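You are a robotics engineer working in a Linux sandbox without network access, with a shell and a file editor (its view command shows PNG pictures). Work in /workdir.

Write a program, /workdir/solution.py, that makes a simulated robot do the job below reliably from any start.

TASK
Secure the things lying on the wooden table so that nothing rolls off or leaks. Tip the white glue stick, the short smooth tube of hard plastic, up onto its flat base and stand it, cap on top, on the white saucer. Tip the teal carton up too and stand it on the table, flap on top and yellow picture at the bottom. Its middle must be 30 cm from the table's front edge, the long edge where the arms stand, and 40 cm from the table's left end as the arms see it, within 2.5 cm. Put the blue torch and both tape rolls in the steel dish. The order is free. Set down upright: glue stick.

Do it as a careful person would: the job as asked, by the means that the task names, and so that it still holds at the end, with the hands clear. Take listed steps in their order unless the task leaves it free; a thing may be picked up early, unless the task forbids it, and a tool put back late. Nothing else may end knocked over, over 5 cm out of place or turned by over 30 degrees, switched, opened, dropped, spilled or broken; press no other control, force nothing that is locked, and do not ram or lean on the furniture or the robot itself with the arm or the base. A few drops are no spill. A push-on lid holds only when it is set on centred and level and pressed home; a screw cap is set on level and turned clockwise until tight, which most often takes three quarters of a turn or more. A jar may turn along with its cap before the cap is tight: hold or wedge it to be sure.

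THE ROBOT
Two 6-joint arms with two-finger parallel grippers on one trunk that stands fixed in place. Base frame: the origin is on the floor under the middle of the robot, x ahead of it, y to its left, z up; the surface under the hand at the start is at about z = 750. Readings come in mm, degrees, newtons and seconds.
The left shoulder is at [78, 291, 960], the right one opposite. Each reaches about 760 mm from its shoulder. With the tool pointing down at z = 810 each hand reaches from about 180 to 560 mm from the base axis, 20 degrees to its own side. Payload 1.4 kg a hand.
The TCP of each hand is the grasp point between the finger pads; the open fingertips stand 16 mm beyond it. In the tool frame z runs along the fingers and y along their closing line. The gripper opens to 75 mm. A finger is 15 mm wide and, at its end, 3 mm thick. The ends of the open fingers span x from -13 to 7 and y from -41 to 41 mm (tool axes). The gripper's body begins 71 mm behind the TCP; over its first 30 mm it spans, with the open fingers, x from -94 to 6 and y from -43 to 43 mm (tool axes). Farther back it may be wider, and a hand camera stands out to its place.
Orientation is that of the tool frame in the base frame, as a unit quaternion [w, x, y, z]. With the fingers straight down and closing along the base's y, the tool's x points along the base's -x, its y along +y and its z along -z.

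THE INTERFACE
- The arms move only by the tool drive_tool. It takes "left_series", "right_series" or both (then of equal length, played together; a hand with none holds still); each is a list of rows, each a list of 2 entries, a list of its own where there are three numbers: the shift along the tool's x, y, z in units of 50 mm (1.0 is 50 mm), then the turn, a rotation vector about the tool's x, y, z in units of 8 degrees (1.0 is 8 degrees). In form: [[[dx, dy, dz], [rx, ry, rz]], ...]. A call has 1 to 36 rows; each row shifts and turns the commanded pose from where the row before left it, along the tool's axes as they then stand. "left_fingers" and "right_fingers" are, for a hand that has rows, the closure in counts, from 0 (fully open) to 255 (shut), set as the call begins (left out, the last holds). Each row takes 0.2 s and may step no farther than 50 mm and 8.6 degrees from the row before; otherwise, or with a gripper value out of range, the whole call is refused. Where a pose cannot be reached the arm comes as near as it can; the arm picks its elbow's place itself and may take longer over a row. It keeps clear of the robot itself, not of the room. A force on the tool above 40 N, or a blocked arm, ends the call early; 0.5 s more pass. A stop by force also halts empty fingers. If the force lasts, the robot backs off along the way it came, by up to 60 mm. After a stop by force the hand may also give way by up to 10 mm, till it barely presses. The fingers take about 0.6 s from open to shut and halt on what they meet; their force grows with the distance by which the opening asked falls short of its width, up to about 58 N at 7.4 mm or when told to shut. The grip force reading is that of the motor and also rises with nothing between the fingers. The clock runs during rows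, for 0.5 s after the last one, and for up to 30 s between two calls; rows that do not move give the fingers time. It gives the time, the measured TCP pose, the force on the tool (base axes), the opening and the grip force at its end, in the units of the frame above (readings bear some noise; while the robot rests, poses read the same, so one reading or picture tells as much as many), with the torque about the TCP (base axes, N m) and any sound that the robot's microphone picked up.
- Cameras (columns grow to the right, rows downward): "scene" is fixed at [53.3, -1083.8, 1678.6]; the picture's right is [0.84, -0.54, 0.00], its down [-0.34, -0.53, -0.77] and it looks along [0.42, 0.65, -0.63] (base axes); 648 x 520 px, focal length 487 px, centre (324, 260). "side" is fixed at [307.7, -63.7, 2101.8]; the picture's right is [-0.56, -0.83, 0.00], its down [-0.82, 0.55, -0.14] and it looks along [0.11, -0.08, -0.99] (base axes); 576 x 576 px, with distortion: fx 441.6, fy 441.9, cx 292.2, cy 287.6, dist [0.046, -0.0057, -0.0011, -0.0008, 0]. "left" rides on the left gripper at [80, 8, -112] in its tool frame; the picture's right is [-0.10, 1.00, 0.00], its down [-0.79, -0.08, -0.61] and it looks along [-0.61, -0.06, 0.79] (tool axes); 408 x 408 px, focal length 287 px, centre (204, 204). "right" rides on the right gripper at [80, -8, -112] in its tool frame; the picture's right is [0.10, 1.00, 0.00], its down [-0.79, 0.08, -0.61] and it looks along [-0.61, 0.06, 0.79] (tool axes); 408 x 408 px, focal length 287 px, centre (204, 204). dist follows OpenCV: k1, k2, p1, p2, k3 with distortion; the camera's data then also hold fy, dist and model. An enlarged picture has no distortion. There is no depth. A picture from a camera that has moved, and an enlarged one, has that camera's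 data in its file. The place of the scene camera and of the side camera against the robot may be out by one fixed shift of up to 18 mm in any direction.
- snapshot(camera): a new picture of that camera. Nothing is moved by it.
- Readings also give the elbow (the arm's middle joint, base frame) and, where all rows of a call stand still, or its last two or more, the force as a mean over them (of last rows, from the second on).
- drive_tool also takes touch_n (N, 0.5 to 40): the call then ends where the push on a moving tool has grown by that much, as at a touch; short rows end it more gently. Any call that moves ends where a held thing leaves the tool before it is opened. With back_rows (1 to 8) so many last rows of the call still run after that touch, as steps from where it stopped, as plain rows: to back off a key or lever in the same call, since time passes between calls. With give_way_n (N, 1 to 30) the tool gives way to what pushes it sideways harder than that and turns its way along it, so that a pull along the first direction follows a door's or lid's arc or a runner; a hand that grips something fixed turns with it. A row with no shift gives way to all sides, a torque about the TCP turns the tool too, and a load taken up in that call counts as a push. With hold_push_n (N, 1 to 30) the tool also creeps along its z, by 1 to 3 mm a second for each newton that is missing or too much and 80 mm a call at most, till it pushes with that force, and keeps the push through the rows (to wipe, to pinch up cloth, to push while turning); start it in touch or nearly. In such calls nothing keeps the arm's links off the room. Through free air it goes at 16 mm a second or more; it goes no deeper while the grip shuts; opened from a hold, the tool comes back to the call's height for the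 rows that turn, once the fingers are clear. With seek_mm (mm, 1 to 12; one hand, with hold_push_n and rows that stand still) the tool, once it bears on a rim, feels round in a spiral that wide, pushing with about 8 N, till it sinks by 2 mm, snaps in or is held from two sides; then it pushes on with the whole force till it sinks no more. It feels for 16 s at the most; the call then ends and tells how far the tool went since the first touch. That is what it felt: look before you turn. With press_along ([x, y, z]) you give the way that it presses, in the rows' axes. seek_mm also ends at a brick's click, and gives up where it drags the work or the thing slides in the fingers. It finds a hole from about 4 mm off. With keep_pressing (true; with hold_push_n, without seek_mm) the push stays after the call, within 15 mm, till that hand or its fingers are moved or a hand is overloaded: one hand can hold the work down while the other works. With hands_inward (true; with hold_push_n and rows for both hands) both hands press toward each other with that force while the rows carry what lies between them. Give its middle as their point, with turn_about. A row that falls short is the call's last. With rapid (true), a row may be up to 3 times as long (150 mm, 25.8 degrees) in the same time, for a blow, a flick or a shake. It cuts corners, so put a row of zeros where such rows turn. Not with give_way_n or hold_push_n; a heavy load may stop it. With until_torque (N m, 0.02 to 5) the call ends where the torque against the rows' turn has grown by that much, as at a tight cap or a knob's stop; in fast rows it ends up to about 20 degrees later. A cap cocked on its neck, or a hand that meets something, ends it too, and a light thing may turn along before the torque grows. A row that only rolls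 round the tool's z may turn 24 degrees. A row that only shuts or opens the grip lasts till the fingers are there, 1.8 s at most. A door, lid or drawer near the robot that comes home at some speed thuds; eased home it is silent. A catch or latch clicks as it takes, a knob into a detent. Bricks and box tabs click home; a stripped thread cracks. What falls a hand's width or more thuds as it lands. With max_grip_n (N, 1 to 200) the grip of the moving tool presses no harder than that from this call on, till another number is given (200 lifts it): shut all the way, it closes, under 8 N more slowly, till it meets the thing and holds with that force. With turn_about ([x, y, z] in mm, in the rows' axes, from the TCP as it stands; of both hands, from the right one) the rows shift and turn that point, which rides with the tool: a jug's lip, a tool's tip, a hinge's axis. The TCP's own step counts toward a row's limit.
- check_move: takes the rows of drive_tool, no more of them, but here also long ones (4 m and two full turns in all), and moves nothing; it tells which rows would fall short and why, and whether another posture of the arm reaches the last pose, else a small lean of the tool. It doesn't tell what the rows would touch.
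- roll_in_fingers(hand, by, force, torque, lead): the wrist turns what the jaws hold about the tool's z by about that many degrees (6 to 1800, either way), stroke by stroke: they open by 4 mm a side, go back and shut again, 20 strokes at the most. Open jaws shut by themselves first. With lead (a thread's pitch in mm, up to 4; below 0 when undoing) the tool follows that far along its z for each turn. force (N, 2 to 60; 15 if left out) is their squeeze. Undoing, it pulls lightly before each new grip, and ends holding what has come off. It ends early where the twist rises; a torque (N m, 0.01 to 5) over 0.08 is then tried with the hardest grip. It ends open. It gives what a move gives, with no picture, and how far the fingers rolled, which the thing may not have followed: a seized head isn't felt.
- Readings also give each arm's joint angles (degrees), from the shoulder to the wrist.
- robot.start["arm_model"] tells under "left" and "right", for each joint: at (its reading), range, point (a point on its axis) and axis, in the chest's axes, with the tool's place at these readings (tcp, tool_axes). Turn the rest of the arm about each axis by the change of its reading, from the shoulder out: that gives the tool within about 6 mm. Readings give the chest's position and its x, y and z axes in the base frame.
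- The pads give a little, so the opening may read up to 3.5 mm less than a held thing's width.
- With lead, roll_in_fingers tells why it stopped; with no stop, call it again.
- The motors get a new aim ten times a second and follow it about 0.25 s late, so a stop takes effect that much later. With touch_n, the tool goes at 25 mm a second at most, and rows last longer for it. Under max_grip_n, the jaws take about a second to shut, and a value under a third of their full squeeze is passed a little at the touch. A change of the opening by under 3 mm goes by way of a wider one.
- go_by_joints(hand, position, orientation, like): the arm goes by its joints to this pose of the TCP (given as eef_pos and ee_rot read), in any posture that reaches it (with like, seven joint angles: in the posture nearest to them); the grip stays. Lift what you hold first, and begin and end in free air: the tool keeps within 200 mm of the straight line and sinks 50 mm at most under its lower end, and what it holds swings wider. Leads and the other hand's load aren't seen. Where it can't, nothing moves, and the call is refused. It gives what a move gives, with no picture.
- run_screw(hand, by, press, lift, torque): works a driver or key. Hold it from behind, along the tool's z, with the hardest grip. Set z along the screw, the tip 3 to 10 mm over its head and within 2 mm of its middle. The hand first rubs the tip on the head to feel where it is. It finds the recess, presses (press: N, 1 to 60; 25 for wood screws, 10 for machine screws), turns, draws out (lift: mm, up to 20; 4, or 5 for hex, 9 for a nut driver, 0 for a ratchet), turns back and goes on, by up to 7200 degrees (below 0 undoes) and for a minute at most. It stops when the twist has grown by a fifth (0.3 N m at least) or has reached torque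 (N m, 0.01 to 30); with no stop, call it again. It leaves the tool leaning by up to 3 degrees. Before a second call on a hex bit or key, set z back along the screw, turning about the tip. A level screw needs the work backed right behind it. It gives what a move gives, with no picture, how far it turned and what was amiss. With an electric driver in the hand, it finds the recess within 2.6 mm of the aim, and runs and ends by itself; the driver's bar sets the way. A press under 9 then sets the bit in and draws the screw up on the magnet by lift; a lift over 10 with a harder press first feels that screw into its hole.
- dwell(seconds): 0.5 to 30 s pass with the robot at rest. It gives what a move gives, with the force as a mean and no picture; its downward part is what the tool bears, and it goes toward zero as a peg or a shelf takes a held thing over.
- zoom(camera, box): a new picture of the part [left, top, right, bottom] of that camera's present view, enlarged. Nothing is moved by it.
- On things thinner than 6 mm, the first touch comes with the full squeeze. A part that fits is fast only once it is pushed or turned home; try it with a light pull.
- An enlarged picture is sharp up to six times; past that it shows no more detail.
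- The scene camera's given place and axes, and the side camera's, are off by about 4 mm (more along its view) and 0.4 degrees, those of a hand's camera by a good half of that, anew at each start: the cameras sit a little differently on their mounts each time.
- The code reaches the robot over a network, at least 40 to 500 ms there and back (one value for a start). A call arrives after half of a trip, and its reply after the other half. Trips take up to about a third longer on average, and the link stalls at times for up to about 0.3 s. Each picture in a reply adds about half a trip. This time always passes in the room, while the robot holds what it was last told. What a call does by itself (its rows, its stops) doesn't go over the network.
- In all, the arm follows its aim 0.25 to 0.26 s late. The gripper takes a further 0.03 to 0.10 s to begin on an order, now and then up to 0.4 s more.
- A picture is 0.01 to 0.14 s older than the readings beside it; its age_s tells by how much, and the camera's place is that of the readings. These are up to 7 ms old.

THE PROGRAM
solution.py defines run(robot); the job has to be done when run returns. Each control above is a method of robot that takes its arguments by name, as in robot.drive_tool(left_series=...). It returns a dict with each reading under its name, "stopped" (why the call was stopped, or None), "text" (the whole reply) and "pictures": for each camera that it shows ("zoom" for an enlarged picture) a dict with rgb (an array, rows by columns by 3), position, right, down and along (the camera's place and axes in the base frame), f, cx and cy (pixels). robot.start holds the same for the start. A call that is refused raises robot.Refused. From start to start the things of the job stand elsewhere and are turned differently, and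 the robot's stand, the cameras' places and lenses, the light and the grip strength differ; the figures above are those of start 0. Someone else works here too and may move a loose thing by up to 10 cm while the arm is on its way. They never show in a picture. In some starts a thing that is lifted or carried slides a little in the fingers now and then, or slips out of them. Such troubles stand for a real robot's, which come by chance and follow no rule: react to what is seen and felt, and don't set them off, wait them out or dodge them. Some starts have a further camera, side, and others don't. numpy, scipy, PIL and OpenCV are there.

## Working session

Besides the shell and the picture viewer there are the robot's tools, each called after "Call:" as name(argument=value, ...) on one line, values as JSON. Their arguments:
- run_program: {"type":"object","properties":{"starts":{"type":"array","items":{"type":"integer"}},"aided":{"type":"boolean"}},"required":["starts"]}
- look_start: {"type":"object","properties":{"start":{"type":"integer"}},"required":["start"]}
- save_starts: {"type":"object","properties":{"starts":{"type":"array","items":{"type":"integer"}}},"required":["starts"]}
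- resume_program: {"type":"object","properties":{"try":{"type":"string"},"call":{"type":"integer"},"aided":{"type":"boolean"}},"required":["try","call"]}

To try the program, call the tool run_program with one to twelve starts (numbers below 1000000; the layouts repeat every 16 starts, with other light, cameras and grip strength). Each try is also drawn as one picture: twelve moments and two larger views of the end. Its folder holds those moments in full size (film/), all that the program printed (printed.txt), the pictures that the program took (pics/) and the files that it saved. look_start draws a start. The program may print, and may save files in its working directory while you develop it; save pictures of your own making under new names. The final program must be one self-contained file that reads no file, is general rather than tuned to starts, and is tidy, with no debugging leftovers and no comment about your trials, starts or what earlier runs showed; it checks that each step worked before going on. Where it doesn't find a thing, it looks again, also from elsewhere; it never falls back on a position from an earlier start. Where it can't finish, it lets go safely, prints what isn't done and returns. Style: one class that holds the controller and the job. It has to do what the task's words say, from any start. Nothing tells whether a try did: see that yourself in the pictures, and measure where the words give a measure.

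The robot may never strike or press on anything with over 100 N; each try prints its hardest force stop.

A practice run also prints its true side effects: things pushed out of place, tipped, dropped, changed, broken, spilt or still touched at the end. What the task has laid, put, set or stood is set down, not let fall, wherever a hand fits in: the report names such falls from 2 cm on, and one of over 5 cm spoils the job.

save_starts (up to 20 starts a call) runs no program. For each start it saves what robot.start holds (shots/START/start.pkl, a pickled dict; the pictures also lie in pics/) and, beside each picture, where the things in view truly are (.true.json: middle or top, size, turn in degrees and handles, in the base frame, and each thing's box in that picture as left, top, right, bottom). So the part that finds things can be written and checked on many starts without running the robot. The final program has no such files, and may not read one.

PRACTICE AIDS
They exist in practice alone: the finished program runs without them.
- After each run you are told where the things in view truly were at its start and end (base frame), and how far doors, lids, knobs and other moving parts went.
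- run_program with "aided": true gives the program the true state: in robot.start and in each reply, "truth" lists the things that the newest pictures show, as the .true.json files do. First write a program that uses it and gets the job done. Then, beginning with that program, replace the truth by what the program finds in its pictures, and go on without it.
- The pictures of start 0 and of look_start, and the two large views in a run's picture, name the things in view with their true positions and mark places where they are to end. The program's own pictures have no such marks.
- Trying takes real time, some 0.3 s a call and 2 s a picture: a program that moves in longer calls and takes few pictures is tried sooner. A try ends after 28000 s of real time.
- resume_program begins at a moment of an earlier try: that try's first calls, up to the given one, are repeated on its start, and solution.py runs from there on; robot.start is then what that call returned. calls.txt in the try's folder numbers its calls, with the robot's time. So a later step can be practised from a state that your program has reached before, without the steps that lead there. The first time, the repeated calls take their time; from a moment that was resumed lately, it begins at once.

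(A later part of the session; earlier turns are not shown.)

```bash
cd /workdir/dev; ls; wc -l src/*.py; cat build.sh; cat src/00_head.py src/10_geo.py src/20_motion.py
```

```text
__pycache__
a.txt
b.txt
build.sh
cal_10_16.pkl
cal_10_17.pkl
cal_10_18.pkl
cal_10_19.pkl
collect_body.py
core.py
core10.py
core11.py
dbg.py
dbgcls.py
dump.py
ed.py
exp1.py
exp2.py
exp3.py
feas.py
kin.py
m.py
mkset.py
mont.py
pnp.py
rec.py
sights37.pkl
sights5.pkl
src
src_v1
st.py
t1.py
t10.py
t11.py
t12.py
t13.py
t14.py
t15.py
t16.py
t17.py
t18.py
t19.py
t2.py
t20.py
t21.py
t22.py
t23.py
t24.py
t25.py
t26.py
t27.py
t28.py
t3.py
t30.py
t31.py
t32.py
t33.py
t34.py
t35.py
t36.py
t37.py
t38.py
t39.py
t4.py
t40.py
t41.py
t42.py
t5.py
t6.py
t7.py
t8.py
t9.py
truepose.py
viz.py
   82 src/00_head.py
  154 src/10_geo.py
  117 src/20_motion.py
   97 src/30_pictures.py
  187 src/40_calib.py
  250 src/50_things.py
  216 src/60_plan.py
  267 src/70_job.py
 1370 total
#!/bin/bash
# usage: build.sh [experiment file]; without one, the plain solution
cd /workdir/dev; cat src/*.py > core.py
if [ -n "$1" ]; then (cat core.py; echo; echo "import sys; sys.path.insert(0,'/workdir/dev')"; cat $1) > ../solution.py; else cp core.py ../solution.py; fi
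"""Stand up the glue stick and the carton, and put the torch and the tape rolls in the dish.

The arms and the scene camera are first calibrated against each other on the grain of the table.
Then each thing is found by its outline, moved along a planned route, and looked at again.
Lengths are in mm and angles in degrees.  A pose is a 4 x 4 matrix in the base frame.
"""
from contextlib import suppress
from itertools import product
from types import SimpleNamespace

import cv2
import numpy as np
from scipy.optimize import least_squares
from scipy.spatial.transform import Rotation

X, Y, Z = np.eye(3)
TABLE, TABLE_THICKNESS = 750.0, 14.0
CARTON_FROM_FRONT, CARTON_FROM_LEFT = 300.0, 400.0

# The arms: link lengths, each hand camera's place and axes in the tool frame, and the joints' friction.
SIDES = {"left": 1, "right": -1}
SHOULDER = np.array([60.0, 300.0, 960.0])
UPPER_ARM, FOREARM, ELBOW_KINK = 264.0, 252.24, 13.76
WRIST, HAND, HAND_OFFSET = 74.0, 166.3, 44.0
CAMERA_AT, CAMERA_RIGHT, CAMERA_ALONG = (79.6, 7.7, -111.3), (-0.0974, 0.9952, 0.0), (-0.6091, -0.0596, 0.7909)
FINGERTIPS = np.array([[6.3, -39, 16], [6.3, 39, 16]])
OPENING = 75.0
FRICTION = np.array([0.2, 0.6, 0.35, 0.28, 0.33, 0.28])
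STAND_FRONT, STAND_TOP = 166.0, 864.0
PARKED = np.array([-100.0, -25.0, 80.0, 80.0, 90.0, 0.0])
READY = np.array([-10.0, -5.0, 100.0, 80.0, 90.0, 0.0])

# An arm's errors are the zeros of its joints, and a shift and a turn each of its shoulder and of its camera.
USUAL_ERRORS = np.array([0, 0.75, 0, 0, 0, 0] + [0, 0, 0, 0, -1.1, 0] + [0] * 6)
ERRORS_SPREAD = np.array([1, 1, 1, 4, 4, 4] + [15, 15, 15, 0.3, 0.4, 0.1] + [2.5] * 3 + [0.25] * 3)

# Where the left hand looks from to calibrate itself (x, y, z, lean, heading); the right one mirrors it.
LOOKOUTS = ((380, 200, 930, 0, 0), (450, 240, 910, 0, -85), (400, 70, 910, 0, 35),
            (510, 60, 920, 28, -45), (500, 130, 910, 18, 55), (370, 150, 900, -12, -25))

# The part of the table's plane that is mapped: least x, least y, depth, width.
MAP = (150.0, -560.0, 660, 1040)

# The gaps that are told apart between the hand and a thing, how high a thing is lifted, and the most moves to try.
GAPS, LIFT, MOST_MOVES = (1, 4, 8, 14), 52.0, 22

# The least match with a picture for a thing to count as seen, and as surely seen.
SEEN, SURE = 0.5, 0.72

# The things, each with its z along its axis, towards the cap, flap or head.
#   rings: z and the two half widths of the outer shape; power: 2 for a round section, more for a square one
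#   hollow: half widths and height over the table, from the rim in to the floor
#   colours: what its outline is filled with, the telling one first; bands: from z, to z, colour, least share
#   rests: turn about z, tilt of z from the vertical and height of the middle, for each way it can rest
#   repeat: the turn about z after which it is gripped the same; grips: where along z
#   lowest: the fingertips' least height over what it rests on; squeeze: in N
#   yellow: the z below which it looks like the wood; least: the match that a new find needs
SHAPES = {
    "glue stick": dict(rings=[(-40.8, 10, 10), (40.8, 10, 10)], colours=("pale", "grey"), bands=[(-38, 38, "pale", 0.8)],
                       rests=[(0, 90, 10), (0, 0, 40.8)], repeat=15, grips=(6, -2), lowest=2, squeeze=20,
                       least=0.77),
    "carton": dict(rings=[(-71, 29, 21), (71, 29, 21)], power=60, colours=("teal", "grey", "cool"),
                   bands=[(48, 68, "teal", 0.6), (18, 45, "cool", 0.6), (-40, -15, "cool", 0.5),
                          (71.01, 72, "teal", 0.4), (-72, -71.01, "unteal", 0.7)],
                   rests=[(90, 90, 21), (0, 90, 29), (0, 0, 71), (0, 180, 71)], repeat=90, grips=(0, 14, 30),
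                   lowest=5, squeeze=25, yellow=-42, least=0.7),
    "torch": dict(rings=[(-65, 14, 14), (20, 15, 15), (35, 18, 18), (65, 18, 18)], colours=("blue", "teal", "dark"),
                  bands=[(15, 60, "blue", 0.6), (-48, -18, "dark", 0.7)],
                  rests=[(0, 88, 17)], repeat=90, grips=(-19, -26), lowest=7, squeeze=30, least=0.58),
    "tape roll": dict(rings=[(-12.5, 16.5, 16.5), (-10, 17.7, 17.7), (10, 17.7, 17.7), (12.5, 16.5, 16.5)], colours=("pink", "pale"),
                      bands=[(-11, 11, "pink", 0.85), (12.6, 13, "grey", 0.7), (-13, -12.6, "grey", 0.7)],
                      rests=[(0, 0, 12.5), (0, 90, 18)], repeat=15, grips=(0,), lowest=8, squeeze=15, least=0.65),
    "dish": dict(rings=[(35, 92, 54.5), (38, 91, 53.5)], power=2.3, colours=("grey", "blue", "pink"),
                 bands=[(38.01, 39, "unwood", 0.9)], rests=[(0, 0, 0)], least=0.65,
                 hollow=[(92, 54.5, 39), (85, 49.5, 38), (73, 44.5, 4)]),
    "saucer": dict(rings=[(15.5, 60, 60), (17.5, 60, 60)], colours=("pale",), bands=[(17.51, 18, "pale", 0.9)],
                   rests=[(0, 0, 0)], least=0.7, hollow=[(60, 60, 18), (44, 44, 14), (34, 34, 5)]),
}

# The corners of a box round the torch's switch, which the fingers keep off.
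SWITCH = np.array(list(product((-22, 22), (-11, 11), (-6, 12))))


class TableJob:
    """The controller of both arms and the job that they do."""

    class Trouble(Exception):
        """A step didn't work."""

    class Thing:
        """One of the things of the job: its shape, where it was last seen, and what has been tried with it."""

        def __init__(self, name, power=2, hollow=None, yellow=-np.inf, **shape):
            vars(self).update(shape, name=name, power=power, hollow=hollow, yellow=yellow)
            self.pose = self.lost_at = None
            self.held, self.failures, self.stopovers, self.hunts = False, [], 0, 0

        def lose(self, where):
            self.pose, self.lost_at, self.held = None, where, False

    def __init__(self, robot):
        self.robot = robot
        self.reading = robot.start
        ranges = np.delete(robot.start["arm_model"]["left"]["range"], 2, axis=0)
        self.low, self.high = ranges.T
        self.aim = {side: self.read_pose(side) for side in SIDES}
        self.bias = {side: np.zeros(6) for side in SIDES}
        self.errors = {side: USUAL_ERRORS for side in SIDES}
        self.fingertips = {side: [] for side in SIDES}
        self.sights = []
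        self.camera_error = np.zeros(6)
        self.wood = {}
        self.overview = self.grain = self.corner = self.clutter = None
        self.things = [self.model(name) for name in ("dish", "saucer", "carton", "torch", "glue stick",
                                                     "tape roll", "tape roll")]
        self.dish, self.saucer, self.carton, self.torch, self.stick, *self.rolls = self.things

    # ---------------------------------------------------------------- geometry

    @staticmethod
    def pose(at=(0, 0, 0), turn=(0, 0, 0), axes=None):
        """Poses from places and either rotation vectors or matrices of axes."""
        if axes is None:
            turn = np.radians(turn)
            axes = Rotation.from_rotvec(turn.reshape(-1, 3)).as_matrix().reshape(turn.shape + (3,))
        at = np.asarray(at, float)
        out = np.zeros(np.broadcast_shapes(at.shape[:-1], axes.shape[:-2]) + (4, 4))
        out[..., :3, :3], out[..., :3, 3], out[..., 3, 3] = axes, at, 1
        return out

    @staticmethod
    def carry(pose, points):
        return points @ np.swapaxes(pose[..., :3, :3], -1, -2) + pose[..., None, :3, 3]

    @staticmethod
    def turn_of(pose):
        return np.degrees(Rotation.from_matrix(pose[..., :3, :3]).as_rotvec())

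    def nudge(self, pose, step):
        """The pose shifted by step[:3] and turned about its own origin by step[3:], in base axes."""
        return self.pose(pose[:3, 3] + step[..., :3], axes=self.pose(turn=step[..., 3:])[..., :3, :3] @ pose[:3, :3])

    # ---------------------------------------------------------------- the arms' model

    def forward(self, side, joints):
        """The tool's pose at these joint angles, and the middles of the shoulder, the elbow and the wrist's three motors."""
        sign = SIDES[side]
        pan, lift, bend, pitch, swing, roll = np.moveaxis(np.radians(joints), -1, 0)[..., None]
        out = np.cos(pan) * X - sign * np.sin(pan) * Y
        across = np.cross(Z, out)
        upper, fore, down = (np.sin(a) * out + np.cos(a) * Z
                             for a in (lift, lift + bend - np.radians(ELBOW_KINK), lift + bend + pitch))
        shoulder = SHOULDER * [1, sign, 1] + 20 * out
        elbow = shoulder + UPPER_ARM * upper
        wrist = elbow + FOREARM * fore
        centre = wrist + WRIST * down
        z = np.sin(swing) * down - sign * np.cos(swing) * across
        inward = np.cross(across, down)
        x = np.cos(roll) * inward - sign * np.sin(roll) * np.cross(z, inward)
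        tool = self.pose(centre + HAND * z + HAND_OFFSET * x, axes=np.stack([x, np.cross(z, x), z], -1))
        return tool, np.stack([shoulder, elbow, wrist, centre, centre - 65 * inward], -2)

    def inverse(self, side, tool):
        """The joint angles for a pose of the tool, and by how much the arm is longer than needed."""
        sign = SIDES[side]
        x, z = tool[..., :3, 0], tool[..., :3, 2]
        centre = tool[..., :3, 3] - HAND * z - HAND_OFFSET * x - SHOULDER * [1, sign, 1]
        pan = np.arctan2(centre[..., 1], centre[..., 0])
        out = np.cos(pan)[..., None] * X + np.sin(pan)[..., None] * Y
        across = np.cross(Z, out)
        pitch = np.arctan2((z * out).sum(-1), z[..., 2])
        ahead = np.hypot(centre[..., 0], centre[..., 1]) - 20 - WRIST * np.sin(pitch)
        above = centre[..., 2] - WRIST * np.cos(pitch)
        span = np.hypot(ahead, above)
        lift = np.arctan2(ahead, above) - np.arccos(np.clip(
            (UPPER_ARM ** 2 + span ** 2 - FOREARM ** 2) / (2 * UPPER_ARM * span), -1, 1))
        bend = np.radians(ELBOW_KINK) + np.arccos(np.clip(
            (span ** 2 - UPPER_ARM ** 2 - FOREARM ** 2) / (2 * UPPER_ARM * FOREARM), -1, 1))
        inward = np.cos(pitch)[..., None] * out - np.sin(pitch)[..., None] * Z
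        swing = np.arccos(np.clip(-sign * (z * across).sum(-1), -1, 1))
        roll = -sign * np.arctan2((x * np.cross(z, inward)).sum(-1), (x * inward).sum(-1))
        pitch = (pitch - lift - bend + np.pi) % (2 * np.pi) - np.pi
        joints = np.degrees(np.stack([-sign * pan, lift, bend, pitch, swing, roll], -1))
        return joints, UPPER_ARM + FOREARM - span

    @staticmethod
    def sag(joints):
        """How far the wrist's joints give under the hand's weight."""
        slope, swing = np.radians(joints[..., 1:4].sum(-1, keepdims=True)), np.radians(joints[..., 4:5])
        return ((0.77 + 0.39 * np.sin(swing)) * np.sin(slope) * np.eye(6)[3]
                - 0.39 * np.cos(swing) * np.cos(slope) * np.eye(6)[4])

    def base(self, side, errors):
        """The shift and turn that take the arm from where it is built to be to where it is."""
        shoulder = SHOULDER * [1, SIDES[side], 1]
        return self.pose(shoulder + errors[6:9], errors[9:12]) @ self.pose(-shoulder)

    def tool_at(self, side, joints, errors=None):
        """Where the tool truly is when the joints read so."""
        errors = self.errors[side] if errors is None else errors
        return self.base(side, errors) @ self.forward(side, joints + errors[:6] + self.sag(joints))[0]

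    def links(self, side, joints):
        """Where the shoulder, the elbow and the wrist's three motors truly are when the joints read so."""
        errors = self.errors[side]
        return self.carry(self.base(side, errors), self.forward(side, joints + errors[:6])[1])

    def joints_for(self, side, tool):
        """What the joints read when the tool truly is there, and their least distance from any limit."""
        errors = self.errors[side]
        joints, spare = self.inverse(side, np.linalg.inv(self.base(side, errors)) @ tool)
        read = joints - errors[:6] - self.sag(joints - errors[:6])
        room = np.minimum(np.minimum(joints, read) - self.low, self.high - np.maximum(joints, read)).min(-1)
        return read, np.minimum(room, spare / 2)

    def mount(self, side, errors=None):
        """The hand camera's pose in the tool frame."""
        errors = self.errors[side] if errors is None else errors
        mirror = np.array([1, SIDES[side], 1])
        right, along = CAMERA_RIGHT * mirror * SIDES[side], CAMERA_ALONG * mirror
        return self.nudge(self.camera_pose(CAMERA_AT * mirror, right, along), errors[12:])

    def camera_pose(self, position, right, along):
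        u, _, v = np.linalg.svd(np.stack([right, np.cross(along, right), along], 1))
        return self.pose(position, axes=u @ v)

    def read_pose(self, side):
        axes = Rotation.from_quat(np.roll(self.reading[side + "_ee_rot"], -1)).as_matrix()
        return self.pose(self.reading[side + "_eef_pos"], axes=axes)

    def joints(self, side):
        return self.inverse(side, self.read_pose(side))[0]

    def tool(self, side):
        return self.tool_at(side, self.joints(side))


    # ---------------------------------------------------------------- motion

    def send(self, side, poses, **options):
        """Command one row for each of these poses."""
        steps = np.linalg.inv(np.concatenate([self.aim[side][None], poses[:-1]])) @ poses
        rows = np.stack([steps[:, :3, 3] / 50, self.turn_of(steps) / 8], 1).tolist()
        try:
            self.reading = self.robot.drive_tool(**{side + "_series": rows}, **options)
        except self.robot.Refused as refusal:
            raise self.Trouble(f"a move of the {side} arm was refused: {refusal}") from None
        self.aim[side] = poses[-1]
        if self.reading["stopped"] or "out of reach" in self.reading["text"]:
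            self.aim[side], self.bias[side] = self.read_pose(side), np.zeros(6)
            raise self.Trouble(f"the {side} arm stopped: {self.reading['stopped'] or 'out of reach'}")

    def follow(self, side, corners, stride=32.0):
        """Go through these joint angles at an even pace, leading each joint by its friction."""
        corners = np.vstack([self.joints(side), corners])
        share = np.linspace(0, len(corners) - 1, 30 * len(corners))
        fine = np.stack([np.interp(share, np.arange(len(corners)), column) for column in corners.T], 1)
        poses = self.forward(side, fine)[0]
        steps = np.linalg.inv(poses[:-1]) @ poses[1:]
        cost = np.maximum(np.linalg.norm(steps[:, :3, 3], axis=1) / stride,
                          np.linalg.norm(self.turn_of(steps), axis=1) / min(5.5, stride / 4))
        cost = np.r_[0, np.cumsum(cost + 1e-9)]
        count = int(cost[-1]) + 3
        pace = np.minimum(1, np.minimum(np.arange(1, count + 1), np.arange(count, 0, -1)) / 2)
        marks = np.cumsum(pace) / pace.sum() * cost[-1]
        path = np.stack([np.interp(marks, cost, column) for column in fine.T], 1)
        way = np.clip(np.diff(path, axis=0, prepend=corners[:1]) / (0.12 * pace / min(pace.sum(), 4))[:, None], -1, 1)
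        path = path + self.bias[side] + FRICTION * way
        gap = self.inverse(side, self.aim[side])[0] - path[0]
        lead_in = path[0] + gap * np.linspace(1, 0, int(abs(gap).sum() / 4) + 2)[1:-1, None]
        poses = self.forward(side, np.clip(np.vstack([lead_in, path]), self.low + 0.2, self.high - 0.2))[0]
        for first in range(0, len(poses), 36):
            self.send(side, poses[first:first + 36])

    def straight(self, side, target):
        """Take the tool along a straight line to a pose."""
        start = self.tool(side)
        step = np.r_[(target - start)[:3, 3], self.turn_of(target @ np.linalg.inv(start))]
        self.follow(side, self.joints_for(side, self.nudge(start, np.linspace(0, step, 7)[1:]))[0], 14)

    def settle(self, side, target, tolerance=2.0):
        """Work off what friction and load have left between the tool and its target; returns what remains."""
        wanted = self.joints_for(side, target)[0]
        for attempt in range(5):
            tool = self.tool(side)
            miss = np.linalg.norm((target - tool)[:3, 3])
            if attempt == 4 or max(miss, 1.5 * np.linalg.norm(self.turn_of(target @ np.linalg.inv(tool)))) < tolerance:
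                return miss
            self.bias[side] = np.clip(self.bias[side] + 0.6 * (wanted - self.joints(side)), -2, 2)
            self.follow(side, wanted)

    def close_in(self, side, target, way, start, end):
        """Settle at a gap before a pose, then close in step by step to another gap, or until the hand is held up.

        Returns the gap that is left then, or None if nothing was in the way.
        """
        def go(gap):
            self.straight(side, self.pose(gap * way) @ target)
            return way @ (self.tool(side) - target)[:3, 3]

        go(start)
        self.settle(side, self.pose(start * way) @ target)
        asked, left, stall = start, way @ (self.tool(side) - target)[:3, 3], 0
        while left > end + 2 and asked > end - 20:
            step = 4 if stall else np.clip(min(0.45 * (left - end) + 5, 0.5 * left if end else left), 4, 15)
            asked -= step
            before, left = left, go(asked)
            stall = 0 if before - left > 0.6 * step else stall + step - (before - left)
            # Friction holds the hand up too for a while, so the farther from the pose, the clearer the sign has to be.
            if stall > (5 if way @ self.reading[side + "_ft_force"] > 6.5 else np.interp(left, (3, 8), (4.5, 11))):
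                return left
        return None

    def set_fingers(self, side, opening, squeeze=200):
        """Open or shut the fingers with the arm at rest."""
        if min(opening, self.reading[side + "_width"] + 2) < OPENING:
            counts = int(round(255 * (1 - min(opening / OPENING, 1))))
            self.send(side, np.array([self.aim[side]] * 3), **{side + "_fingers": counts}, max_grip_n=squeeze)

    def jump(self, side, joints):
        """Go by the joints through free air; this also makes the commanded pose known exactly."""
        target = self.forward(side, joints)[0]
        with suppress(self.robot.Refused):
            self.reading = self.robot.go_by_joints(
                hand=side, position=target[:3, 3].tolist(), like=np.insert(joints, 2, 0).tolist(),
                orientation=np.roll(Rotation.from_matrix(target[:3, :3]).as_quat(), 1).tolist())
            self.aim[side], self.bias[side] = self.read_pose(side) if self.reading["stopped"] else target, np.zeros(6)

    def travel(self, side, joints, heights, load=None):
        """Go to these joint angles on the lowest arch that keeps the arm and its load clear."""
        if self.joints(side)[0] < READY[0] - 45:
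            self.follow(side, READY)
        start, share = self.joints(side), np.linspace(0, 1, 33)[1:, None]
        arch = np.sqrt(np.abs(np.sin(np.pi * share)))
        points = self.hand_points(self.reading[side + "_width"])
        points = points if load is None else np.r_[points, load]
        ways = []
        for rise, draw_in in product((0, 3, 6, 9, 13, 18, 25, 35), (0, 0.7)):
            path = start + (joints - start) * share ** 2 * (3 - 2 * share) + rise * arch * [0, -1, draw_in, 0, 0, 0]
            path = np.clip(path, self.low + 1.5, self.high - 1.5)
            room = self.room(side, path[:-1], points, heights, sink=10 * arch[:-1])
            ways.append((room.min() + 0.2 * room.mean() - 0.02 * rise, room.min(), path))
        _, room, path = max(ways, key=lambda way: way[0])
        if room < min(self.room(side, start[None], points, heights)[0] - 4, -1):
            raise self.Trouble(f"the {side} arm finds no clear way")
        self.follow(side, path, 32 if load is None else 24)

    def park(self, side):
        """Take an arm up and out of the scene camera's view."""
        if abs(self.joints(side) - PARKED).max() > 5:
            self.travel(side, READY, self.heights())
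            self.jump(side, READY)
            self.follow(side, PARKED)
```

```bash
cd /workdir/dev; cat src/30_pictures.py src/40_calib.py
```

```text
    # ---------------------------------------------------------------- pictures

    def picture(self, camera, box=None):
        """An enlarged picture of a camera, with the camera's corrected pose."""
        height, width = self.robot.start["pictures"][camera]["rgb"].shape[:2]
        box = np.clip([0, 0, width, height] if box is None else box, 0, [width, height] * 2)
        data = self.robot.zoom(camera=camera, box=[int(edge) for edge in box])["pictures"]["zoom"]
        shot = self.view(camera, data)
        shot.rgb = data["rgb"].astype(np.float32)
        return shot

    def view(self, camera, data=None):
        """A camera's lens and present pose, without a picture."""
        data = self.robot.start["pictures"][camera] if data is None else data
        shot = SimpleNamespace(camera=camera, size=np.array(data["rgb"].shape[1::-1]), f=data["f"],
                               middle=np.array([data["cx"], data["cy"]]) - 0.5)
        if camera in SIDES:
            shot.joints = self.joints(camera)
        else:
            shot.stated = self.camera_pose(data["position"], data["right"], data["along"])
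        self.place_camera(shot)
        return shot

    def place_camera(self, shot):
        if shot.camera in SIDES:
            shot.pose = self.tool_at(shot.camera, shot.joints) @ self.mount(shot.camera)
        else:
            shot.pose = self.nudge(shot.stated, self.camera_error * (shot.camera == "scene"))

    @staticmethod
    def project(shot, points):
        local = (points - shot.pose[:3, 3]) @ shot.pose[:3, :3]
        return shot.middle + shot.f * local[..., :2] / np.maximum(local[..., 2:], 1e-3)

    @staticmethod
    def hit(camera, rays, height=TABLE):
        """Where rays, given in a camera's axes, meet a level plane."""
        rays = rays @ np.swapaxes(camera[..., :3, :3], -1, -2)
        origin = camera[..., None, :3, 3]
        return origin + rays * (height - origin[..., 2:]) / rays[..., 2:]

    @staticmethod
    def sample(image, at):
        """The image's values at (column, row) places; zero outside it."""
        flat = np.asarray(at, np.float32).reshape(-1, at.shape[-2], 2)
        return cv2.remap(image, flat, None, cv2.INTER_LINEAR).reshape(at.shape[:-1] + image.shape[2:])

    @staticmethod
    def from_above(shot, image, corner, shape, pitch=1.0, height=TABLE):
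        """An image of the shot redrawn on a level plane, with rows along x and columns along y."""
        lens = np.array([[shot.f, 0, shot.middle[0]], [0, shot.f, shot.middle[1]], [0, 0, 1]])
        warp = lens @ shot.pose[:3, :3].T @ np.c_[pitch * Y, pitch * X, np.r_[corner, height] - shot.pose[:3, 3]]
        out = cv2.warpPerspective(image, warp, shape[::-1], flags=cv2.INTER_LINEAR | cv2.WARP_INVERSE_MAP)
        out[warp[2, 0] * np.arange(shape[1]) + warp[2, 1] * np.arange(shape[0])[:, None] + warp[2, 2] <= 0] = 0
        return out

    @staticmethod
    def blur(image, mask, sigma):
        """A blur that takes in the masked pixels only."""
        return cv2.GaussianBlur(image * mask, (0, 0), sigma) / (cv2.GaussianBlur(mask, (0, 0), sigma) + 1e-6)

    @staticmethod
    def is_wood(rgb):
        red, green, blue = cv2.split(cv2.GaussianBlur(rgb, (0, 0), 1))
        return (blue < 0.76 * green) & (red > 0.82 * green) & (red < 1.45 * green) & (green > 10)

    def survey(self, camera="scene"):
        """Enlarged pictures of the working part of the table, joined into one of even brightness."""
        whole = self.view(camera)
        grid = np.stack(np.meshgrid(np.linspace(170, 730, 15), np.linspace(-480, 450, 24), [TABLE]), -1).reshape(-1, 3)
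        spots = self.project(whole, grid)
        low, high = np.clip([spots.min(0), spots.max(0)], 0, whole.size).astype(int)
        scale = np.clip(1.25 * np.linalg.norm(whole.pose[:3, 3] - [450, 0, TABLE]) / whole.f, 2, 4)
        tile = (whole.size / scale).astype(int)
        counts = np.maximum(np.ceil((high - low - 8) / (tile - 8)), 1).astype(int)
        joined = SimpleNamespace(**vars(whole))
        joined.f, joined.middle = whole.f * scale, (whole.middle - low) * scale
        joined.size = ((high - low) * scale).astype(int)
        total, weight = np.zeros((*joined.size[::-1], 3), np.float32), np.zeros(joined.size[::-1], np.float32)
        for top in np.linspace(low[1], max(high[1] - tile[1], 0), counts[1]):
            for left in np.linspace(low[0], max(high[0] - tile[0], 0), counts[0]):
                if not np.all((spots > [left, top]) & (spots < tile + [left, top]), axis=1).any():
                    continue
                shot = self.picture(camera, [left, top, left + tile[0], top + tile[1]])
                ratio = joined.f / shot.f
                warp = np.c_[ratio * np.eye(2), joined.middle - ratio * shot.middle]
                fade = np.minimum.outer(*[np.minimum(np.arange(n), np.arange(n)[::-1]) for n in shot.size[::-1]])
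                fade = cv2.warpAffine(np.clip(fade - 1, 0, 20).astype(np.float32), warp, tuple(joined.size))
                rgb = cv2.warpAffine(shot.rgb, warp, tuple(joined.size), flags=cv2.INTER_CUBIC)
                shared = (fade > 0) & (weight > 0)
                if shared.sum() > 200:
                    rgb *= (total[shared] / weight[shared, None]).sum() / rgb[shared].sum()
                total += rgb * fade[..., None]
                weight += fade
        joined.rgb = np.maximum(total, 0) / np.maximum(weight, 1e-6)[..., None]
        return joined

    # ---------------------------------------------------------------- calibration on the wood's grain

    def grain_of(self, shot, corner, shape, pitch, sigma):
        """The wood's grain seen from above, band-passed and of even contrast, and where there is wood."""
        rgb = self.from_above(shot, shot.rgb, corner, shape, pitch)
        rim = 2 * int(4.5 / pitch) + 1
        mask = cv2.erode(self.is_wood(rgb).astype(np.float32), np.ones((rim, rim)))
        light = np.log(rgb[..., 0] + rgb[..., 1] + 1e-3)
        band = (self.blur(light, mask, sigma / pitch) - self.blur(light, mask, 3 * sigma / pitch)) * mask
        return band / np.sqrt(self.blur(band * band, mask, 8 / pitch) + 1e-5), cv2.erode(mask, np.ones((3, 3)))

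    def map_grain(self):
        """Keep the grain, coarse and fine, with its slopes, as the map that the hand cameras are placed on."""
        self.grain = []
        for sigma in (2.0, 1.2):
            band, mask = self.grain_of(self.overview, MAP[:2], MAP[2:], 1.0, sigma)
            self.grain.append(cv2.merge([band, *np.gradient(band), mask]))

    def on_map(self, image, points):
        return self.sample(image, points[..., 1::-1] - MAP[1::-1])

    def grain_points(self, shot, pitch, sigma):
        """Shuffled points of the grain in a hand's picture: rays, values, slopes along y, and lines' headings."""
        origin = shot.pose[:3, 3]
        reach = np.clip(1.5 * (origin[2] - TABLE), 280, 420)
        size = int(2 * reach / pitch)
        band, mask = self.grain_of(shot, origin[:2] - reach, (size, size), pitch, sigma)
        cells = np.argwhere(mask > 0)
        cells = np.random.default_rng(0).permutation(cells[np.hypot(*(cells * pitch - reach).T) < reach])[:20000]
        points = np.c_[origin[:2] - reach + cells * pitch, np.full(len(cells), TABLE)]
        slope_x, slope_y = np.gradient(band, pitch)
        heading = (cv2.GaussianBlur(part * mask, (0, 0), 8 / pitch)[tuple(cells.T)]
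                   for part in (slope_x ** 2 - slope_y ** 2, 2 * slope_x * slope_y, slope_x ** 2 + slope_y ** 2))
        cosine, sine, energy = heading
        return ((points - origin) @ shot.pose[:3, :3], band[tuple(cells.T)], slope_y[tuple(cells.T)],
                (cosine + 1j * sine) / (energy + 1e-9))

    def settle_on_grain(self, camera, rays, values, layer, rounds, damping=0.01):
        """Refine a camera's pose until its grain lies on the map's; returns the pose and their correlation."""
        for _ in range(rounds):
            points = self.hit(camera, rays)
            arms = points - camera[:3, 3]
            found = self.on_map(layer, points)
            slope = np.c_[found[:, 1:3], -(found[:, 1:3] * arms[:, :2]).sum(1) / arms[:, 2]]
            rates = np.c_[slope, np.radians(np.cross(arms, slope))]
            seen = found[:, 3] > 0.99
            misfit = values - found[:, 0]
            weighted = rates * (0.1 * seen / (1 + misfit ** 2))[:, None]
            camera = self.nudge(camera, 1.5 * np.linalg.solve(weighted.T @ rates + damping * np.eye(6),
                                                              weighted.T @ misfit))
        ours, theirs = values[seen], found[seen, 0]
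        return camera, (ours @ theirs) / np.sqrt((ours @ ours) * (theirs @ theirs) + 1e-9) * (seen.mean() > 0.3)

    def search_grain(self, shot):
        """Bring a hand camera that may be several degrees off near its true pose."""
        rays, _, _, heading = (part[:1500] for part in self.grain_points(shot, 1.5, 1.3))
        if len(rays) < 1500:
            return
        rays = rays @ shot.pose[:3, :3].T
        lever = np.linalg.inv(self.mount(shot.camera))

        def turned(camera, turn):
            return self.nudge(camera @ lever, np.r_[0, 0, 0, turn]) @ np.linalg.inv(lever)

        def crooked(lean):
            line = np.array([lean[0], 1, lean[1]]) - rays * lean[1] / rays[:, 2:]
            return np.r_[abs(heading) ** 3 * (np.arctan2(-line[:, 0], line[:, 1]) - np.angle(heading) / 2), lean * 0.05]

        # The grain runs along the table, which gives two angles; the third, the height and x are searched.
        lean = least_squares(crooked, [0, 0], loss="cauchy", f_scale=0.02).x
        shot.pose = turned(shot.pose, np.degrees([-lean[1], 0, lean[0]]))
        rays, values, _, _ = self.grain_points(shot, 2.0, 2.0)
        band = np.ascontiguousarray(self.grain[0][..., 0])
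        trials = []
        for pitch in range(-9, 10):
            for rise in range(-20, 21, 4):
                cameras = self.pose(np.arange(-30, 31, 2)[:, None] * X + rise * Z) @ turned(shot.pose, pitch * Y)
                fits = self.on_map(band, self.hit(cameras, rays[:800])) @ values[:800]
                trials.append((fits.max(), cameras[fits.argmax()]))
        trials.sort(key=lambda trial: -trial[0])
        shot.pose = max((self.settle_on_grain(camera, rays[:2000], values[:2000], self.grain[0], 8, 0.3)
                         for _, camera in trials[:12]), key=lambda result: result[1])[0]

    def locate_camera(self, shot):
        """Find a hand camera's true pose from the grain and note what it tells; returns whether that succeeded."""
        rays, values, _, _ = self.grain_points(shot, 2.0, 2.0)
        if len(rays) < 1500:
            return False
        shot.pose = self.settle_on_grain(shot.pose, rays[:3000], values[:3000], self.grain[0], 8, 0.3)[0]
        rays, values, slopes, _ = self.grain_points(shot, 1.2, 1.2)
        if len(rays) < 5000:
            return False
        camera = self.settle_on_grain(shot.pose, rays[:5000], values[:5000], self.grain[1], 6)[0]
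        # Only scratches and specks tell the place along the grain.
        shifts = np.arange(-35, 36)
        cameras = self.pose(shifts[:, None] * Y) @ camera
        fits = self.on_map(np.ascontiguousarray(self.grain[1][..., 2]), self.hit(cameras, rays)) @ slopes
        best = fits.argmax()
        shot.pose, match = self.settle_on_grain(cameras[best], rays, values, self.grain[1], 10)
        shot.rays = rays[:40]
        points = self.hit(shot.pose, shot.rays)
        shot.seen = (points - self.overview.pose[:3, 3]) @ self.overview.pose[:3, :3]
        # How shifts of those points, each across the grain and all together along it, tell the tool's error.
        mount = self.mount(shot.camera)
        nudged = self.nudge(shot.pose @ np.linalg.inv(mount), np.diag([0.8] * 3 + [0.15] * 3)) @ mount
        shot.gain = np.linalg.pinv(self.shifts_on_grain(self.hit(nudged, shot.rays) - points))
        return match > 0.55 and fits[best] > 1.6 * fits[abs(shifts - shifts[best]) > 6].max()

    @staticmethod
    def shifts_on_grain(shifts):
        return np.concatenate([shifts[..., 0], shifts[..., 1].mean(-1, keepdims=True)], -1)

    def learn_from(self, shot, search=False):
        """Place a hand's picture on the map and, if that works, add it to the calibration of its arm."""
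        self.place_camera(shot)
        if search:
            self.search_grain(shot)
        if not self.locate_camera(shot):
            return False
        self.sights.append(shot)
        self.fit_errors([shot.camera])
        return True

    def find_fingertips(self, side, shots):
        """The rays to the open fingers' tips, which are the part of all these pictures that is never wood."""
        stack = np.array([shot.rgb for shot in shots])
        yellow = np.sort((stack @ [1, 1, -2]).astype(np.float32), 0)[-2]
        shot = SimpleNamespace(**{**vars(shots[0]), "pose": self.mount(side, USUAL_ERRORS)})
        for tip in FINGERTIPS:
            left, top = self.project(shot, tip).astype(int) - 16
            part = cv2.resize(yellow[top:top + 40, left:left + 32], None, fx=4, fy=4, interpolation=cv2.INTER_CUBIC)
            labels = cv2.connectedComponents(np.uint8(part < (np.median(part[:16]) + np.percentile(part, 4)) / 2))[1]
            rows, columns = np.nonzero(labels == np.bincount(labels.ravel(), minlength=2)[1:].argmax() + 1)
            end = columns[rows < rows.min(initial=999) + 8]
            if len(end) and rows.min() > 8 and np.ptp(end) < 36:
                spot = np.array([left + (end.mean() + 0.5) / 4, top + rows.min() / 4]) - 0.5
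                self.fingertips[side].append((tip, (spot - shot.middle) / shot.f))

    def fit_errors(self, sides, camera_too=False):
        """Fit the joints' zeros, the shoulders' places and the cameras' mounts, and if asked the overview's camera."""
        stacks = [[np.array([getattr(shot, name) for shot in self.sights if shot.camera == side])
                   for name in ("joints", "rays", "seen", "gain")] for side in sides]

        def misfit(values):
            parts = [values[-6:] / ([10.0] * 3 + [0.4] * 3)]
            above = self.nudge(self.overview.stated, values[-6:]) if camera_too else self.overview.pose
            for side, errors, (joints, rays, seen, gain) in zip(sides, np.split(values[:-6], len(sides)), stacks):
                mount = self.mount(side, errors)
                shifts = self.hit(self.tool_at(side, joints, errors) @ mount, rays) - self.hit(above, seen)
                parts += [(errors - USUAL_ERRORS) / ERRORS_SPREAD, (self.shifts_on_grain(shifts)[:, None] @ gain).ravel()]
                for tip, ray in self.fingertips[side]:
                    local = (tip - mount[:3, 3]) @ mount[:3, :3]
                    parts.append((local[:2] / local[2] - ray) / 0.002)
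            return np.concatenate(parts)

        start = np.concatenate([self.errors[side] for side in sides] + [self.camera_error])
        values = least_squares(misfit, start, loss="soft_l1", f_scale=2, x_scale="jac", ftol=1e-4).x
        self.errors.update(zip(sides, np.split(values[:-6], len(sides))))
        if camera_too:
            self.camera_error = values[-6:]
            self.place_camera(self.overview)

    def looking_down(self, at, lean=0.0, heading=0.0):
        """The tool at a place, leaning forward from straight down and then turned about the vertical."""
        return self.pose(at, heading * Z) @ self.pose(turn=(180 - lean) * Y)

    def calibrate(self):
        """Look at the table from several postures of each arm and learn the arms' and the overview's errors."""
        self.map_grain()
        for side, sign in SIDES.items():
            self.follow(side, READY)
            shots, placed = [], 0
            for x, y, z, lean, heading in LOOKOUTS:
                target = self.looking_down([x, sign * y, z], lean, sign * heading)
                self.follow(side, self.inverse(side, target)[0])
                shots.append(self.picture(side))
                placed += placed > 1 and self.learn_from(shots[-1]) or self.learn_from(shots[-1], search=True)
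            self.follow(side, [READY, PARKED])
            if placed < 3:
                raise self.Trouble(f"the {side} hand's camera can't be placed over the table")
            self.find_fingertips(side, shots)
        self.fit_errors(list(SIDES), camera_too=True)
        self.map_grain()
        for shot in self.sights:
            self.place_camera(shot)
        self.sights = list(filter(self.locate_camera, self.sights))
        self.fit_errors(list(SIDES), camera_too=True)
```

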